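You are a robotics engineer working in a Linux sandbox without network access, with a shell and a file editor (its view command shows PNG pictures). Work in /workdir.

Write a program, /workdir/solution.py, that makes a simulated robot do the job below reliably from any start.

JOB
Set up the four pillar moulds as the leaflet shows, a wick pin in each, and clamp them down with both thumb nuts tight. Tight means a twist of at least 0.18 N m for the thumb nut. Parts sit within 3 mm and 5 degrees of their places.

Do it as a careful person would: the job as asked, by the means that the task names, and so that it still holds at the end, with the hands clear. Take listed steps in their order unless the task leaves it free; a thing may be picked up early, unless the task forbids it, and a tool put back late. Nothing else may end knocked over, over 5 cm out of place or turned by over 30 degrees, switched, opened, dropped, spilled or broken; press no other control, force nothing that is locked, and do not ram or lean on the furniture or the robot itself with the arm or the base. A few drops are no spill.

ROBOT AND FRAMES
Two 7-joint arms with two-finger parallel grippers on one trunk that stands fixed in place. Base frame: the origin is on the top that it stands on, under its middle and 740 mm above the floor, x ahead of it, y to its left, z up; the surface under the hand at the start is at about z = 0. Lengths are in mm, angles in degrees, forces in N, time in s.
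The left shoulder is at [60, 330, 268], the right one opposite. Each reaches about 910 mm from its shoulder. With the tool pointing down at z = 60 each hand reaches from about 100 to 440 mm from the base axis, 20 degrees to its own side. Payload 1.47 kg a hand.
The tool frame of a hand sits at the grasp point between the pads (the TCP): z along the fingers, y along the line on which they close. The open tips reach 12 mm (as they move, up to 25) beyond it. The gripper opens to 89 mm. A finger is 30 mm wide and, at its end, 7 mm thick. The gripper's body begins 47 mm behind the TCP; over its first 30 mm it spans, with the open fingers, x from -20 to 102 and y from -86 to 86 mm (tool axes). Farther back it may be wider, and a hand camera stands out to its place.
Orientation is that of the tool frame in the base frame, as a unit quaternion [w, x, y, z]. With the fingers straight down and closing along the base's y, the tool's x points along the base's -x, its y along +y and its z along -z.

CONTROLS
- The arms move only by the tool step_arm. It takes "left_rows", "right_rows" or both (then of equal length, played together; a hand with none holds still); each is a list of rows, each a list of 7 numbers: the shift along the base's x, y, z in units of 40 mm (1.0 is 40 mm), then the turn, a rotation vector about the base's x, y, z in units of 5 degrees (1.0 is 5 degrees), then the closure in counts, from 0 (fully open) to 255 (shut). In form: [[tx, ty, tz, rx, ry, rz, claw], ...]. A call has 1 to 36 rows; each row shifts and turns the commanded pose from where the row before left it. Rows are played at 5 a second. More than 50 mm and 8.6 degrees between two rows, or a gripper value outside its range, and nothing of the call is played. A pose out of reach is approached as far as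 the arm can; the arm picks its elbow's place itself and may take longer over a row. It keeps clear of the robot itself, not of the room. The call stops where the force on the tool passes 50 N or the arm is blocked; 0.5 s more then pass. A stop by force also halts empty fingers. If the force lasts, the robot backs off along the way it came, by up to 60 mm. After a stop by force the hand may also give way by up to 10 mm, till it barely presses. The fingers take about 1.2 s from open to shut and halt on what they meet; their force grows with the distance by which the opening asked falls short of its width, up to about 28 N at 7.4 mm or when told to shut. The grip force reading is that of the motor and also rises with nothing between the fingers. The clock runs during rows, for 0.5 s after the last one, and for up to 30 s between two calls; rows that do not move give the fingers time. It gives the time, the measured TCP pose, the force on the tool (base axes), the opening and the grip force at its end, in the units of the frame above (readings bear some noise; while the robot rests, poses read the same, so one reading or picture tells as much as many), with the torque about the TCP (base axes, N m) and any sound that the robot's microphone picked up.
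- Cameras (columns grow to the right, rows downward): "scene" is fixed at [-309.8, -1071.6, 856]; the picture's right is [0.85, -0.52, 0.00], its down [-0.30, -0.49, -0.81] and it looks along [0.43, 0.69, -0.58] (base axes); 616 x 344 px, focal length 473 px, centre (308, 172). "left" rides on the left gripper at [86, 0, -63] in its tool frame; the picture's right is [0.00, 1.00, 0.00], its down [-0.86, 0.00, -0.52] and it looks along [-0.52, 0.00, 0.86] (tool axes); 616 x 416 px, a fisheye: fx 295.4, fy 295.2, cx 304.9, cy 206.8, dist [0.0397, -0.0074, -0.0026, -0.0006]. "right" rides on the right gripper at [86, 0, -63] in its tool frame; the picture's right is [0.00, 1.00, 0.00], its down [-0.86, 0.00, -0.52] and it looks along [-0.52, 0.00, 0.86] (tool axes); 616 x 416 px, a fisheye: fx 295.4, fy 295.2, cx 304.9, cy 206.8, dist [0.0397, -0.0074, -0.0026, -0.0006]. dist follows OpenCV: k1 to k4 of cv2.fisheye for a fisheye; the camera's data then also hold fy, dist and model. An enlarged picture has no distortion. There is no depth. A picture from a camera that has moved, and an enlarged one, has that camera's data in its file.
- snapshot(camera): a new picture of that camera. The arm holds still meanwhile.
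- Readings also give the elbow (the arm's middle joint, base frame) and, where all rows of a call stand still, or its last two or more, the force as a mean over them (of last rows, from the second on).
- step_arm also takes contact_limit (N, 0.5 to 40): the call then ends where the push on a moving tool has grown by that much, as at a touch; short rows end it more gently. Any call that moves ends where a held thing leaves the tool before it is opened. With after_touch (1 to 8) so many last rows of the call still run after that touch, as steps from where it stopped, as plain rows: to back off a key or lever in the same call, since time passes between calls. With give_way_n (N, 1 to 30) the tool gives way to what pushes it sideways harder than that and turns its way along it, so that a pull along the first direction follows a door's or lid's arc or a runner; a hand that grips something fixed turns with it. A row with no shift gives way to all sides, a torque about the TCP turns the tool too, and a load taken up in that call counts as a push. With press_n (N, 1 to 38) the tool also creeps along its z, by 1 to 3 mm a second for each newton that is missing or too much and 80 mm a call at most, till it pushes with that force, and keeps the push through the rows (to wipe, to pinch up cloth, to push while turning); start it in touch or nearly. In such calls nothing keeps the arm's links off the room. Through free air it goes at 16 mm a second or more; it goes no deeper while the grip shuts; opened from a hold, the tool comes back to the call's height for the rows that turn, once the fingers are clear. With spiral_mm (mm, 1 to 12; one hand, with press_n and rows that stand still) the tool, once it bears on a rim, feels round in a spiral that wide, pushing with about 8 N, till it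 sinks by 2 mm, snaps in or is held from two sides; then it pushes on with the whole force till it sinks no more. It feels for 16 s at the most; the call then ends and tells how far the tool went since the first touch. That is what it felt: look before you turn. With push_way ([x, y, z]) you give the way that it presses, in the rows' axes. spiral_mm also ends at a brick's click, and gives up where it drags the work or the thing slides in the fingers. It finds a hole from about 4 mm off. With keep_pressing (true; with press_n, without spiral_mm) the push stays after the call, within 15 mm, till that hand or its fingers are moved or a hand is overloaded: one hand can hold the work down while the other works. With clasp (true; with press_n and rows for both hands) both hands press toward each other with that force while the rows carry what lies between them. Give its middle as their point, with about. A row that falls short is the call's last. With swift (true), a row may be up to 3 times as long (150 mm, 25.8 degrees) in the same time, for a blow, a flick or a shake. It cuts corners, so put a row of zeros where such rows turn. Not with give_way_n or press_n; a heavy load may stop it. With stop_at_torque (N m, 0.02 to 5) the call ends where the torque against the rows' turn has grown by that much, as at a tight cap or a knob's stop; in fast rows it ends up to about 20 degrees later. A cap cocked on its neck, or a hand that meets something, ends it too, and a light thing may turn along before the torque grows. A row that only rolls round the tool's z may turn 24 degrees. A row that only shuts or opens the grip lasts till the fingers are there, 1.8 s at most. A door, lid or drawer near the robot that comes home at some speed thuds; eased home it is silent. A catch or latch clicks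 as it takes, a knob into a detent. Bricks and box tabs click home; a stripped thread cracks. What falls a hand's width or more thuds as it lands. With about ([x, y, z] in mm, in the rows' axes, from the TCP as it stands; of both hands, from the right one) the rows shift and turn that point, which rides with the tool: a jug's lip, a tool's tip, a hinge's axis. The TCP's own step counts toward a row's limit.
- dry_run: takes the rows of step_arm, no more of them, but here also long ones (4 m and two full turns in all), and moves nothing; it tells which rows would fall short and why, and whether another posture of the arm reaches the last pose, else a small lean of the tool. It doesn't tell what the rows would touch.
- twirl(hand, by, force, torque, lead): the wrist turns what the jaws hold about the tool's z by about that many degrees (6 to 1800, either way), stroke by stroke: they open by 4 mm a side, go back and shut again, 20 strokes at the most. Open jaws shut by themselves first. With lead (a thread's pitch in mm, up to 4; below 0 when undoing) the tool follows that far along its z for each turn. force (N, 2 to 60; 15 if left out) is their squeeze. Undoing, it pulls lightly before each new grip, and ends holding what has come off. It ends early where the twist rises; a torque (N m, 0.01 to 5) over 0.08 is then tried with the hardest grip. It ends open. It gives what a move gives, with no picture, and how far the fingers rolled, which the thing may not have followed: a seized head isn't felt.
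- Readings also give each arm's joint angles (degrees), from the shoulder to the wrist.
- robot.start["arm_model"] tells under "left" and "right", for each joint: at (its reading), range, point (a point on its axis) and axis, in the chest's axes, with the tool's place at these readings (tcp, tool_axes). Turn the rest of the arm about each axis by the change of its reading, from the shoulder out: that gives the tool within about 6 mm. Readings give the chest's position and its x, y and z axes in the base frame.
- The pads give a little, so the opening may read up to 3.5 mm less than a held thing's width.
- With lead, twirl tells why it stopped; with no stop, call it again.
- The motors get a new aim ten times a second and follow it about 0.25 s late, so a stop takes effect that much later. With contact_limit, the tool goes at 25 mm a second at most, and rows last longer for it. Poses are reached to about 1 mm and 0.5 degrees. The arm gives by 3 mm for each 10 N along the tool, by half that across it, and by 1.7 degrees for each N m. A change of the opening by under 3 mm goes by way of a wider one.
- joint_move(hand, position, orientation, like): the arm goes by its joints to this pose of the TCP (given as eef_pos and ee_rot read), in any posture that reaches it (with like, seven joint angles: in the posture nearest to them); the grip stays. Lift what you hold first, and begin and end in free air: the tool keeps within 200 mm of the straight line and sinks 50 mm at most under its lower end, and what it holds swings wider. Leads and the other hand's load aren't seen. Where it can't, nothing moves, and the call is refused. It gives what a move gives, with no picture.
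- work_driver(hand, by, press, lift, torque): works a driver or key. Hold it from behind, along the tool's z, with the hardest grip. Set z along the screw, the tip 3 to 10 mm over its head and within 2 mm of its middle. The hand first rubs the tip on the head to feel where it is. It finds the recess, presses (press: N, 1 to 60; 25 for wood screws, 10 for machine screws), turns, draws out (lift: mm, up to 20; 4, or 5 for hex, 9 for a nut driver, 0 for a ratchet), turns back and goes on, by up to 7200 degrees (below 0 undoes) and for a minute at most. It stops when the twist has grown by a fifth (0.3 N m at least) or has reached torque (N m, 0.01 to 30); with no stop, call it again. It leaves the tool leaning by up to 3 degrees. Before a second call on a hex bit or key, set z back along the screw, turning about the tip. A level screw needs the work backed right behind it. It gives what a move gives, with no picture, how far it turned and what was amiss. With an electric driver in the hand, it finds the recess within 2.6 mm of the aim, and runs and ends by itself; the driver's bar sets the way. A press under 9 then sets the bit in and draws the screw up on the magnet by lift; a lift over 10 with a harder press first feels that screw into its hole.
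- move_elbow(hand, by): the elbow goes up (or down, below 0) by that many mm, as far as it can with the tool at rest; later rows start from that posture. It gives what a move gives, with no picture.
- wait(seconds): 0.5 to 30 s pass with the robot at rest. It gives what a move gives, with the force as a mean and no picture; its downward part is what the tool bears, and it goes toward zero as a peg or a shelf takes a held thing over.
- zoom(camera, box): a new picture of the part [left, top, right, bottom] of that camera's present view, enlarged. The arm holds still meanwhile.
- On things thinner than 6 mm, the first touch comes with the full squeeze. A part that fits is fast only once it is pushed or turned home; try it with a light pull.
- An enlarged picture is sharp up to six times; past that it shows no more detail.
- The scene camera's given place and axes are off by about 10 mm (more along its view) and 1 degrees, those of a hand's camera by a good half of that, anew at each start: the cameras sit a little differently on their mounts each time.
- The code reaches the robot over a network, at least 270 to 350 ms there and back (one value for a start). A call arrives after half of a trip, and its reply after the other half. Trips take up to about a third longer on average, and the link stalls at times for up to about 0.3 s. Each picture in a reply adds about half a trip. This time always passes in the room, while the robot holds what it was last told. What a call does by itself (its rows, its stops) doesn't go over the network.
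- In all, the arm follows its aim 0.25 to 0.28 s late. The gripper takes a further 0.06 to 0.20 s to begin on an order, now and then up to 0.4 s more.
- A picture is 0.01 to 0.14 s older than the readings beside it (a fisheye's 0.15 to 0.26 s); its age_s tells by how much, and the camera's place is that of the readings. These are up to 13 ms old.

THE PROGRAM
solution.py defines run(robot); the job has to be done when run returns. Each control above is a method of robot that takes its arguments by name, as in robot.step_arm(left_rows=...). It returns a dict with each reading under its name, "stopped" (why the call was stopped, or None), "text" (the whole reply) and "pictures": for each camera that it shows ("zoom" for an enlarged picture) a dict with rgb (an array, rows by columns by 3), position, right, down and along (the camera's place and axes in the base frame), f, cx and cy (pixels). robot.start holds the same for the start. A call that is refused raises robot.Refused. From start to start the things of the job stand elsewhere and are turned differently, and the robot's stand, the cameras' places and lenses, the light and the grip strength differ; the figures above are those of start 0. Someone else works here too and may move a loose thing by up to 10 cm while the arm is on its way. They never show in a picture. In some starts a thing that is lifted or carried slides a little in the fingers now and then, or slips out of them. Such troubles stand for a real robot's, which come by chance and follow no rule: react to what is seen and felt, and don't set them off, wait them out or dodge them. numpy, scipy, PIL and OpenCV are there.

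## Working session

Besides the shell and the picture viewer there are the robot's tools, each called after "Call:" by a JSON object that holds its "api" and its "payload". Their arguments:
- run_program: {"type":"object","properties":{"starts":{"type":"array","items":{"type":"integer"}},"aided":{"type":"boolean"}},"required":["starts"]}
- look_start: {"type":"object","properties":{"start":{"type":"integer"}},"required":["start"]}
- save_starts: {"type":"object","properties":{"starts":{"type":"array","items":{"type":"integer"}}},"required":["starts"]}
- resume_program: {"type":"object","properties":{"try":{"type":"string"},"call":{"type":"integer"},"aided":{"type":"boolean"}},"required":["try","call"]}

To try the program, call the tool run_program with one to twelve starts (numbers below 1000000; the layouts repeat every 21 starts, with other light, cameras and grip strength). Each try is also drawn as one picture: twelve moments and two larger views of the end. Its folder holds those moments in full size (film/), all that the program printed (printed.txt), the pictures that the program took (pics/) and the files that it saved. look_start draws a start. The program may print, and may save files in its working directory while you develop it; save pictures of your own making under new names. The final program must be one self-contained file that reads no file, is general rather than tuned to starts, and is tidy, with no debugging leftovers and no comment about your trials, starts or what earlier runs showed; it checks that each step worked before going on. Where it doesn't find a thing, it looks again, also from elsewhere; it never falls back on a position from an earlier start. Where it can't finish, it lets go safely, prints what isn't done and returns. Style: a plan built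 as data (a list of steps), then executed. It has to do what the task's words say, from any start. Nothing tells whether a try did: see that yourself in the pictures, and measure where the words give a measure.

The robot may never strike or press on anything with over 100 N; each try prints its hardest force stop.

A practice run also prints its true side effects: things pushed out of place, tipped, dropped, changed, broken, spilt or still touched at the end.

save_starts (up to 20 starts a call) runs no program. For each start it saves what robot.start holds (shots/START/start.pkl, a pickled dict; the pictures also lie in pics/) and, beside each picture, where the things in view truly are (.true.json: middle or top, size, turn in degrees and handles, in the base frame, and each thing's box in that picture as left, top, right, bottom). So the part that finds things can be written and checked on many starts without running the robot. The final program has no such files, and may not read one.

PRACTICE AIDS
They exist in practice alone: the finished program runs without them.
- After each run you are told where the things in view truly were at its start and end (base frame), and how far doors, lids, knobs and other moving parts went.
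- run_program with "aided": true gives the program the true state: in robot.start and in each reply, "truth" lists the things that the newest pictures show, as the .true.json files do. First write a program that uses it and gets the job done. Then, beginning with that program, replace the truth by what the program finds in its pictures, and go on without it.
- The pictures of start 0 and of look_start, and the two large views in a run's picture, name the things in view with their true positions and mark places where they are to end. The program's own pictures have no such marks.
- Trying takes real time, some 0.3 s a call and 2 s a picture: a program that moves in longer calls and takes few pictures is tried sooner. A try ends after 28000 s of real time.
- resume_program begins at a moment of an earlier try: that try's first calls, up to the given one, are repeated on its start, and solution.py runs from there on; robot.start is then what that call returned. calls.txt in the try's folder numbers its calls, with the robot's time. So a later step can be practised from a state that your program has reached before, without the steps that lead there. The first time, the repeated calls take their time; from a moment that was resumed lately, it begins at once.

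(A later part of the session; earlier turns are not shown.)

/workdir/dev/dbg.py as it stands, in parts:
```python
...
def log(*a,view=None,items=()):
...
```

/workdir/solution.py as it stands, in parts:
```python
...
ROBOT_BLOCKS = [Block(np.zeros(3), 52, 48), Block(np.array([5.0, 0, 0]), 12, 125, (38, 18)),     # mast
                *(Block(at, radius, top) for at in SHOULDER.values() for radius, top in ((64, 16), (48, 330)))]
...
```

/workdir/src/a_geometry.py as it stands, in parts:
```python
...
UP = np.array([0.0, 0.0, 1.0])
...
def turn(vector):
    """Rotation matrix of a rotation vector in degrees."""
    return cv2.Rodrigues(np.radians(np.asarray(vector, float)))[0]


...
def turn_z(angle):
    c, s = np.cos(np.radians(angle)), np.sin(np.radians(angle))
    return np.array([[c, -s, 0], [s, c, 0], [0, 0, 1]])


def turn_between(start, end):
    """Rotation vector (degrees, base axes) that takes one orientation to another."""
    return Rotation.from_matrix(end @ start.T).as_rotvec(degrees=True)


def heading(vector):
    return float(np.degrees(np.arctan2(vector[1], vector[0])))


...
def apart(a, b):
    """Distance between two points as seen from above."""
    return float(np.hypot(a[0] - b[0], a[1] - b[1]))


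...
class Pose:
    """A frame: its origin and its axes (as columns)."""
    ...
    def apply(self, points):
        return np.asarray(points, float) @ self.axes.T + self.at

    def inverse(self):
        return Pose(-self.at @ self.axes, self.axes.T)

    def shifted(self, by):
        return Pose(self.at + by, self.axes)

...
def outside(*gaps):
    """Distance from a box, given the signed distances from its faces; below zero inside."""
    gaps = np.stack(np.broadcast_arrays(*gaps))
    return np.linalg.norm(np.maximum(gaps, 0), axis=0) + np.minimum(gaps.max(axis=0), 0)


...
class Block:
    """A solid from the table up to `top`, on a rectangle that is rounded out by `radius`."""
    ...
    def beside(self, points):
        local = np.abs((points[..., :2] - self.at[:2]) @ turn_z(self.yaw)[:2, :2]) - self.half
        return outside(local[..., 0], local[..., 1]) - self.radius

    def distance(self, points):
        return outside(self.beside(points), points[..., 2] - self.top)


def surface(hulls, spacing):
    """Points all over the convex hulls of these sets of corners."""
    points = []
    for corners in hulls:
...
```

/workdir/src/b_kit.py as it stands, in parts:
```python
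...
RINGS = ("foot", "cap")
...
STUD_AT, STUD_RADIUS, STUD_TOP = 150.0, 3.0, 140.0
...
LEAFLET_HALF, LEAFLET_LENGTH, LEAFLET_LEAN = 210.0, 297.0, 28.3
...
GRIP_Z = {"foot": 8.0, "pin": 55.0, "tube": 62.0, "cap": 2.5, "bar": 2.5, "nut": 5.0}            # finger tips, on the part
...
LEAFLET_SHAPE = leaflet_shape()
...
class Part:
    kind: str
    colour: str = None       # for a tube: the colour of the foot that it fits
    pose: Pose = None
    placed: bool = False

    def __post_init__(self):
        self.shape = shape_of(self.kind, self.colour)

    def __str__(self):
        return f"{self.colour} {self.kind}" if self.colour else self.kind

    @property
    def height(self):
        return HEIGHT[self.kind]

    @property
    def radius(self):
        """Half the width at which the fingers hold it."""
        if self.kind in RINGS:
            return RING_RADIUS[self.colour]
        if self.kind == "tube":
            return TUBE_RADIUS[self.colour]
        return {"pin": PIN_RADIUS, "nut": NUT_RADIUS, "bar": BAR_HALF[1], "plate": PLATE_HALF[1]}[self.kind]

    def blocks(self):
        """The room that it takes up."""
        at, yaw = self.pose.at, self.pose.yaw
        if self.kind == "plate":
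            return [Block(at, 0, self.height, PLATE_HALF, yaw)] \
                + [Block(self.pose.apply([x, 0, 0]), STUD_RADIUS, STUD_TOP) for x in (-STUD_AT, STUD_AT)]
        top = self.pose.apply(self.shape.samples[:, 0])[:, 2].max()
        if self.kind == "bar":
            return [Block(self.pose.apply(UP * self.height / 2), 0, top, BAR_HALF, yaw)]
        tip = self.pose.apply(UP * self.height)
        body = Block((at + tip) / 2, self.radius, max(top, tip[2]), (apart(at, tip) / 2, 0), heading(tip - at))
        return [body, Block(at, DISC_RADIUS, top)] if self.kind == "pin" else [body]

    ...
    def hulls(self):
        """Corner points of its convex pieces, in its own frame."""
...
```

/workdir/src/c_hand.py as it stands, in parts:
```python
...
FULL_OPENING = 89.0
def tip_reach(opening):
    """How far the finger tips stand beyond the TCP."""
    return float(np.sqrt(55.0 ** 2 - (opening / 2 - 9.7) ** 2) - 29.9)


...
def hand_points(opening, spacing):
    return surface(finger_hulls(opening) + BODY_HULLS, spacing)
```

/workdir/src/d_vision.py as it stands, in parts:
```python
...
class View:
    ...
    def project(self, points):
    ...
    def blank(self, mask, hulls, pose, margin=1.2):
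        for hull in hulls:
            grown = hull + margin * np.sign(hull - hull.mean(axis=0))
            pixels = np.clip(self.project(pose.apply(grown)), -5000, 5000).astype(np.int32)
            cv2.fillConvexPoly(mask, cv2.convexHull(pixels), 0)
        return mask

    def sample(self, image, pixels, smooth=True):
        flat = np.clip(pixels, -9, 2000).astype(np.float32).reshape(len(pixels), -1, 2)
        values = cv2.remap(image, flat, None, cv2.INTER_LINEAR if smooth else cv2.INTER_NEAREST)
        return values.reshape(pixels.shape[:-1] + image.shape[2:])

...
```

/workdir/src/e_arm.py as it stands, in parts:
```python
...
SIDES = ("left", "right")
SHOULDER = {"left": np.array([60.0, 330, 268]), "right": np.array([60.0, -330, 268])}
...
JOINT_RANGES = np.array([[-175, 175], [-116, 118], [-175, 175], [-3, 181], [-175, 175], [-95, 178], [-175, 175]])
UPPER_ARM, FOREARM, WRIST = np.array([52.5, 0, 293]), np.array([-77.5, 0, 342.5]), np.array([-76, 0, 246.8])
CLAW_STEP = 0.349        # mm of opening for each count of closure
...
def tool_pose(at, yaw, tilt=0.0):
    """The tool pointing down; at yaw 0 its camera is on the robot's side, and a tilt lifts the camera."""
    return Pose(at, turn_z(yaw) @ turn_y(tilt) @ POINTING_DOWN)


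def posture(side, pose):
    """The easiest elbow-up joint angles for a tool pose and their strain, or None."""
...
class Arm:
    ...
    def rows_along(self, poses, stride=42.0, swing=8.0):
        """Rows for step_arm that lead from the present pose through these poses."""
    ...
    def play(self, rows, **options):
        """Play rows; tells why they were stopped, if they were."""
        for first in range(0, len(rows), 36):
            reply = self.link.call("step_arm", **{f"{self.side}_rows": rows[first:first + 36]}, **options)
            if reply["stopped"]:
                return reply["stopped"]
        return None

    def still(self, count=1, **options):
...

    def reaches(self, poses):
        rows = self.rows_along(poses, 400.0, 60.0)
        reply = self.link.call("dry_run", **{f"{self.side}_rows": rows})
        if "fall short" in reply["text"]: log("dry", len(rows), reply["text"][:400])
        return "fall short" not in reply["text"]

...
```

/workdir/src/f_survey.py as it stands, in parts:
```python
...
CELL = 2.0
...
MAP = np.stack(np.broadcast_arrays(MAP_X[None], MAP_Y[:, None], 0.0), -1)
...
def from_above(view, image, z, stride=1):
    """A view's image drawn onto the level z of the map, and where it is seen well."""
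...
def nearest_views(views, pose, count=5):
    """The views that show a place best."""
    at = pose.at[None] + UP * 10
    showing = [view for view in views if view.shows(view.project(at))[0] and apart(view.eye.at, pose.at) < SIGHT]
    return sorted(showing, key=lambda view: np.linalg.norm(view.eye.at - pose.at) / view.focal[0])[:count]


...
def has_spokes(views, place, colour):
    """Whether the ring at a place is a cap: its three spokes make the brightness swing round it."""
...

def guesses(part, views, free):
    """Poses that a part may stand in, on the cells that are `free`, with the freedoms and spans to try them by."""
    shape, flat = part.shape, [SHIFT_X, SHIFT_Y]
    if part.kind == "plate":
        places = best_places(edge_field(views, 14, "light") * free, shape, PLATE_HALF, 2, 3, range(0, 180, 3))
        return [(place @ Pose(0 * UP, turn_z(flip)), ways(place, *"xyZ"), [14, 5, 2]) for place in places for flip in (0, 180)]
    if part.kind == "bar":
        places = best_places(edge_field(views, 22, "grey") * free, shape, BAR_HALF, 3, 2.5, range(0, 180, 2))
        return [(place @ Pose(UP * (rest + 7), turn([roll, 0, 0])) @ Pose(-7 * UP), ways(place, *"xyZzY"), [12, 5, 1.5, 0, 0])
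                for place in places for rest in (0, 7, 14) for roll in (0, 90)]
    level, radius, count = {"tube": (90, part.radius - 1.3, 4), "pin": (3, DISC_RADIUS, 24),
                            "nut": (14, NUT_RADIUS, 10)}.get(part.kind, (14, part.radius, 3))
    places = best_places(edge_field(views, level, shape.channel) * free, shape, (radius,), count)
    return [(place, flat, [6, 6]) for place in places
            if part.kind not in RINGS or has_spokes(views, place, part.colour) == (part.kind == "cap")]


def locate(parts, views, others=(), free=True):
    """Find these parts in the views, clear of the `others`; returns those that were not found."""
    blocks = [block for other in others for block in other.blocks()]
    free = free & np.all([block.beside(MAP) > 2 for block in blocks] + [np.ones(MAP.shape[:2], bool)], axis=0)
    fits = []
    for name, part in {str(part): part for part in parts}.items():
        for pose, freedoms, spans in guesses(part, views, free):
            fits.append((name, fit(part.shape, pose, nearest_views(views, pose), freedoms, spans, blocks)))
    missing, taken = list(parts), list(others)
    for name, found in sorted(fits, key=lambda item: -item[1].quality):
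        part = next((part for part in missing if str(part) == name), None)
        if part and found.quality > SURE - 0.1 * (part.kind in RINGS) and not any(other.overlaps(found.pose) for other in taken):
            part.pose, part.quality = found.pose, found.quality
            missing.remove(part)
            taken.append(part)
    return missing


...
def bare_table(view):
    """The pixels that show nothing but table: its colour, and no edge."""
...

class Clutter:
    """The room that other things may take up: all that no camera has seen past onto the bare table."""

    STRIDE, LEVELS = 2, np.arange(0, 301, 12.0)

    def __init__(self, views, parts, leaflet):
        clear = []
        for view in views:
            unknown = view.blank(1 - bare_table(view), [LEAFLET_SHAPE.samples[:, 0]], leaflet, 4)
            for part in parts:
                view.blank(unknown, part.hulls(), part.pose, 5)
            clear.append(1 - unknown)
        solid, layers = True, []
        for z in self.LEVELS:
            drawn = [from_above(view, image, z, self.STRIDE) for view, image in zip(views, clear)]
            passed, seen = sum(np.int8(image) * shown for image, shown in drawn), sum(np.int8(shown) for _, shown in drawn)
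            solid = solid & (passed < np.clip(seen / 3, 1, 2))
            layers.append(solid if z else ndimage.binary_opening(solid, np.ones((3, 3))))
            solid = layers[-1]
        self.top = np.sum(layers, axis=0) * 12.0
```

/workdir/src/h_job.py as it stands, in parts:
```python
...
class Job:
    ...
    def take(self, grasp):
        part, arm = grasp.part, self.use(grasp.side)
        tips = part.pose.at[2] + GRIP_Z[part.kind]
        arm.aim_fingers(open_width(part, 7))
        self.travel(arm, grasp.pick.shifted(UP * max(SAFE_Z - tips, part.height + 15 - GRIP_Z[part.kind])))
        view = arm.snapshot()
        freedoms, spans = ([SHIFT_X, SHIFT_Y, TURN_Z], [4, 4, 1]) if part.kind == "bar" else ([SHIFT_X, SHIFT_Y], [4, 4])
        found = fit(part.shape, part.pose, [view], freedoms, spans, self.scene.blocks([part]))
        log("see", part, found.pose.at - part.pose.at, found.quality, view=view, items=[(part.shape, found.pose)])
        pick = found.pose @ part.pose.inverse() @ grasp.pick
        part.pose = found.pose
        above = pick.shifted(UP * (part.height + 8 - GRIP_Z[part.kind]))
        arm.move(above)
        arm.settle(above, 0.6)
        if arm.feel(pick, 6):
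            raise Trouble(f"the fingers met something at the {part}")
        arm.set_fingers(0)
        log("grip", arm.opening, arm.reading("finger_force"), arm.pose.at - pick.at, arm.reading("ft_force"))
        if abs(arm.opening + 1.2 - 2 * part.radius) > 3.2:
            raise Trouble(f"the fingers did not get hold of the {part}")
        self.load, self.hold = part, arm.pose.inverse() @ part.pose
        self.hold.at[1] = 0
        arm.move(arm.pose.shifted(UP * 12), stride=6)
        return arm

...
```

```bash
cd /workdir; python3 - <<'E'
s=open('/workdir/src/f_survey.py').read()
s=s[:s.index("class Clutter:")]+'''class Clutter:
    """The room that other things may take up: all that no camera has seen past onto the bare table."""

    STRIDE, LEVEL, LEVELS = 2, 12.0, 26

    def __init__(self, views, parts, leaflet):
        pictures = []          # 1 for bare table, 2 for what is known and 0 for anything else
        for view in views:
            rest = view.blank(np.ones_like(view.open_pixels), [LEAFLET_SHAPE.samples[:, 0]], leaflet, 4)
            for part in parts:
                view.blank(rest, part.hulls(), part.pose, 5)
            pictures.append(np.uint8(np.where(rest, bare_table(view), 2)))
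        self.map = MAP[::self.STRIDE, ::self.STRIDE]
        self.solid = np.zeros((self.LEVELS + 3, *self.map.shape[:2]), bool)
        standing = (self.map[..., 0] > 0) & np.all([block.beside(self.map) > 22 for block in ROBOT_BLOCKS], axis=0)
        for level in range(self.LEVELS):
            drawn = [from_above(view, picture, level * self.LEVEL, self.STRIDE) for view, picture in zip(views, pictures)]
            blocked, bare, known = (sum(np.int8(shown & (image == value)) for image, shown in drawn) for value in range(3))
            standing = standing & (bare < np.clip((bare + blocked) / 3, 1, 2)) & ((blocked > 0) | (known == 0))
            self.solid[level] = standing = standing if level else ndimage.binary_opening(standing, np.ones((3, 3)))
        self.forget([])

    def forget(self, parts):
        """Clear the cells on which these parts stand."""
        for block in (block for part in parts for block in part.blocks()):
            self.solid[:, block.beside(self.map) < 8] = False
        self.distances = ndimage.distance_transform_edt(~self.solid, (self.LEVEL, *[CELL * self.STRIDE] * 2))

    def distance(self, points):
        cells = (points - self.map[0, 0]) / [CELL * self.STRIDE, CELL * self.STRIDE, self.LEVEL]
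        return ndimage.map_coordinates(self.distances, cells.T[::-1], order=1, mode="nearest")
'''
s=s.replace('''def guesses(part''','''def is_black(views, place):
    """Whether the thing at a place is without colour, as a nut is."""
    points = place.at + np.array([[8, 0, 18], [-8, 0, 18], [0, 8, 18], [0, -8, 18]])
    colours = [view.sample(view.rgb, view.project(points)).mean(axis=0) for view in nearest_views(views, place, 3)]
    return bool(colours) and np.median([np.ptp(rgb) / (rgb.max() + 25) for rgb in colours]) < 0.24


def guesses(part''')
s=s.replace('''    return [(place, flat, [6, 6]) for place in places
            if part.kind not in RINGS or has_spokes(views, place, part.colour) == (part.kind == "cap")]''','''    if part.kind in RINGS:
        places = [place for place in places if has_spokes(views, place, part.colour) == (part.kind == "cap")]
    return [(place, flat, [6, 6]) for place in places if part.kind != "nut" or is_black(views, place)]''')
s=s.replace("part.pose, part.quality = found.pose, found.quality","part.pose = found.pose\n            log(\"found\", part, found.pose.at, found.pose.lean, found.quality)")
open('/workdir/src/f_survey.py','w').write(s)

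s=open('/workdir/src/e_arm.py').read()
s=s.replace('''        if "fall short" in reply["text"]: log("dry", len(rows), reply["text"][:400])
''','''        log("dry", len(rows), reply["text"][:300], quiet="fall short" not in reply["text"])
''')
s=s.replace('''UPPER_ARM, FOREARM''','''ROBOT_BLOCKS = [Block(np.zeros(3), 52, 48), Block(np.array([5.0, 0, 0]), 12, 125, (38, 18)),     # mast and columns
                *(Block(at, radius, top) for at in SHOULDER.values() for radius, top in ((64, 16), (48, 330)))]
UPPER_ARM, FOREARM''',1)
s=s.replace('''    def reaches(self, poses):
        rows = self.rows_along(poses, 400.0, 60.0)
''','''    def reaches(self, poses):
        """Whether the arm could go through these poses."""
        rows = self.rows_along(poses, 1000.0, 90.0)
''')
s=s.replace('''            if reply["stopped"]:
                return reply["stopped"]
''','''            if reply["stopped"]:
                log("stopped", reply["stopped"], reply.get("sound"), quiet="contact_limit" in options)
                return reply["stopped"]
''')
open('/workdir/src/e_arm.py','w').write(s)
E
cat > src/g_scene.py <<'E'
# ------------------------------------------------------ room, routes and grasps

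TILTS = (0, 10, -10, 20, -20, 30, 40)
LEAST_ROOM = 3.0
LEAFLET_DEPTH = 195.0        # its stand reaches back to the wall


class Scene:
    """Where everything is."""

    def __init__(self):
        self.parts = []
        self.leaflet = self.clutter = None

    def of_kind(self, kind):
        return [part for part in self.parts if part.kind == kind]

    @property
    def plate(self):
        return self.of_kind("plate")[0]

    def blocks(self, without=()):
        return [block for part in self.parts if part not in without for block in part.blocks()]

    def room(self, points, blocks):
        """The least distance from these points to anything that they could meet, the table left out."""
        low, high = points.min(axis=0), points.max(axis=0)
        middle, span = (low + high) / 2, np.linalg.norm((high - low)[:2]) / 2
        gaps = [block.distance(points).min() for block in [*blocks, *ROBOT_BLOCKS]
                if block.top > low[2] - 1 and block.beside(middle) < span + 30]
        if self.leaflet:
            back, along, up = self.leaflet.inverse().apply(points).T
            sine, cosine = np.sin(np.radians(LEAFLET_LEAN)), np.cos(np.radians(LEAFLET_LEAN))
            gaps += [outside(up * sine - back * cosine, np.abs(along) - LEAFLET_HALF, up - LEAFLET_LENGTH * cosine).min() - 3,
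                     self.leaflet.at[0] + LEAFLET_DEPTH - high[0], self.clutter.distance(points).min()]
        return float(min([30, *gaps]))


def arm_room(side, points):
    """How far these points of a hand stay outside the margins that the arms keep from their columns."""
    return min((np.hypot(*(points - at)[:, :2].T) - np.where((name != side) & (points[:, 2] > 150), 125, 80)).min()
               for name, at in SHOULDER.items())


def tool_yaw(pose):
    return heading(pose.axes[:, 1]) - 90


def spin(side, pose):
    """The tool's yaw against its arm's direction; the wrist cannot turn through 0."""
    return (tool_yaw(pose) - heading(pose.at - SHOULDER[side])) % 360


def arc(side, start, goal, height, pull):
    """Poses that go up, swing about the arm's base, drawn in by `pull`, and come down."""
    ends = np.array([(apart(pose.at, SHOULDER[side]), heading(pose.at - SHOULDER[side]), spin(side, pose),
                      max(pose.at[2], height)) for pose in (start, goal)])
    leans = [turn_z(-tool_yaw(pose)) @ pose.axes for pose in (start, goal)]
    lean = turn_between(*leans)
    outward, around, twist, rise = ends[1] - ends[0]
    length = np.linalg.norm([abs(outward) + 3.2 * abs(pull), np.radians(around) * ends[:, 0].max(), rise])
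    count = int(max(length / 36, np.hypot(around + twist, np.linalg.norm(lean)) / 7)) + 3
    poses = []
    for share in np.interp(np.arange(count + 1), [0, 1, count - 1, count], [0, 0.5 / (count - 1), 1 - 0.5 / (count - 1), 1]):
        radius, direction, own, z = ends[0] + share * (ends[1] - ends[0])
        at = SHOULDER[side] * [1, 1, 0] + turn_z(direction) @ [radius - pull * np.sin(np.pi * share), 0, z]
        poses.append(Pose(at, turn_z(direction + own) @ turn(share * lean) @ leans[0]))
    return poses + [goal]


def routes(scene, side, start, goal, body, without=()):
    """Ways from one pose to another on which the hand and its load (`body`) touch nothing, the shortest first."""
    blocks = scene.blocks(without)
    lowest = STUD_TOP + 12 - min(pose.apply(body)[:, 2].min() - pose.at[2] for pose in (start, goal))
    at_ends = min(12, *(scene.room(pose.apply(body), blocks) - 1 for pose in (start, goal)))
    for height, pull in ((0, 0), (0, 70), (0, -70), (290, 0), (290, 70), (360, 0), (290, 150), (360, 100), (360, -100), (420, 60)):
        poses = arc(side, start, goal, max(height, lowest), pull)
        if all(posture(side, pose) for pose in poses[::2]) \
                and all(arm_room(side, pose.apply(body)) > -8 for pose in poses) \
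                and all(scene.room(pose.apply(body), blocks) >= at_ends for pose in poses):
            yield poses


def open_width(part, play):
    return min(FULL_OPENING, round(part.width + 2 * play))


def grip_pose(part, at, tips, yaw, tilt):
    """The tool with its pads about the vertical through a point and their lowest corner at the height `tips`."""
    tool = tool_pose([*at[:2], tips], yaw, tilt)
    along, corner = tool.axes[:, 2], 15 * abs(tool.axes[2, 0])
    return tool.shifted(UP * corner - along * (tip_reach(part.width) + 0.4) + min(part.height / 3, 12) * along * [1, 1, 0])


def grips(part, tilt):
    """Tool poses of this tilt in which the fingers would hold a part as it now lies."""
    pose = part.pose
    if part.kind == "bar":
        middle = pose.apply(UP * part.height / 2)
        tips = middle[2] - (part.height + 2 * part.radius - part.width) / 2 + GRIP_Z["bar"]
        return [grip_pose(part, middle, tips, pose.yaw + flip, tilt) for flip in (0, 180)]
    return [grip_pose(part, pose.at, pose.at[2] + GRIP_Z[part.kind], yaw, tilt) for yaw in range(0, 360, 10)]


def setting_down(part, hold, seat):
    """Tool poses that bring a part, held like this, to a seat; it may be turned there as far as it is alike all round."""
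    yaws = (0, 180) if part.kind == "bar" else range(0, 360, 10)
    return [Pose(seat.at, turn_z(yaw) @ seat.axes) @ hold.inverse() for yaw in yaws]


def rated(scene, part, side, tools, play, at):
    """Those of the tool poses that have room and reach, each with its cost; the part is at `at` meanwhile."""
    blocks = [block for block in scene.blocks([part]) if not block.is_under(at)]
    hands = [hand_points(open_width(part, gap), 5) for gap in (0, play)]
    options = []
    for tool in tools:
        if not 8 < spin(side, tool) < 352:
            continue
        shut, spread = (tool.apply(points) for points in hands)
        margin = min(arm_room(side, spread + UP * rise) for rise in (0, 110))
        room = min(scene.room(points, blocks) for points in (shut, spread)) if margin > -6 and shut[:, 2].min() > 1 else 0
        postures = [posture(side, tool.shifted(UP * rise)) for rise in (0, 160)] if room >= LEAST_ROOM else [None]
        if all(postures):
            strain = max(strain for _, strain in postures)
            options.append((tool, max(20 - room, 0) ** 2 / 8 + max(12 - margin, 0) + 0.06 * strain + 0.4 * max(strain - 90, 0)))
    return options


@dataclass
class Grasp:
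    part: Part
    side: str
    pick: Pose           # the tool where it takes the part
    drop: Pose           # and where it lets go, if that is settled
    cost: float

    def is_like(self, other):
        return self.side == other.side and np.linalg.norm(turn_between(self.pick.axes, other.pick.axes)) < 25


def grasps(scene, part, seat, tilts, busy):
    """Ways to take a part and, if a seat is given, to bring it there; the best first.  `busy` is the side now at work."""
    found = []
    for tilt in tilts:
        if found and min(grasp.cost for grasp in found) < 0.8 * abs(tilt) - 3:
            continue
        for side in SIDES:
            picks = rated(scene, part, side, grips(part, tilt), 7, part.pose.at)
            drops = [(None, 0)]
            if picks and seat:
                hold = picks[0][0].inverse() @ Pose(part.pose.at, turn_z(part.pose.yaw if part.kind == "bar" else 0))
                drops = rated(scene, part, side, setting_down(part, hold, seat), 5, seat.at)
            for pick, pick_cost in picks if drops else ():
                costs = [cost + (0.015 * abs(spin(side, drop) - spin(side, pick)) if drop else 0) for drop, cost in drops]
                total = pick_cost + min(costs) + 0.8 * abs(tilt) + 3 * (side != busy)
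                found.append(Grasp(part, side, pick, drops[np.argmin(costs)][0], total))
    distinct = []
    for grasp in sorted(found, key=lambda grasp: grasp.cost):
        if not any(grasp.is_like(other) for other in distinct):
            distinct.append(grasp)
    return distinct


def free_spots(scene, part, near):
    """Places on the table with room all round for a part, the best first."""
    spots = MAP[::15, ::15].reshape(-1, 3)
    spots = spots[(spots[:, 0] > 150) & (np.abs(spots[:, 1]) < 420)]
    blocks = scene.blocks([part]) + ROBOT_BLOCKS
    back, along, _ = scene.leaflet.inverse().apply(spots).T
    room = np.min([block.beside(spots) for block in blocks] + [scene.clutter.distance(spots), scene.leaflet.at[0] + 60 - spots[:, 0],
                                                              outside(-back, np.abs(along) - LEAFLET_HALF)], axis=0)
    merit = np.minimum(room, 110) - 0.06 * np.linalg.norm(spots - near * [1, 1, 0], axis=1)
    return [spots[index] for index in np.argsort(-merit) if room[index] > part.radius + 25]


E
python3 - <<'E'
s=open('/workdir/src/a_geometry.py').read()
s=s.replace('''points[..., 2] - self.top)
''','''points[..., 2] - self.top)

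    def is_under(self, point):
        """Whether it is a round thing in the same stack as a point."""
        return apart(self.at, point) < 5 and max(self.half) < 10
''')
open('/workdir/src/a_geometry.py','w').write(s)
s=open('/workdir/src/b_kit.py').read()
s=s.replace('''        """Half the width at which the fingers hold it."""
''','')
s=s.replace('''    def blocks(self):''','''    @property
    def width(self):
        """The width at which the fingers hold it."""
        return self.height if self.kind == "bar" and not self.upright else 2 * self.radius

    @property
    def upright(self):
        return self.pose.lean < 20

    def blocks(self):''')
s=s.replace("    placed: bool = False\n","")
open('/workdir/src/b_kit.py','w').write(s)
E
```

```text
(no output)
```

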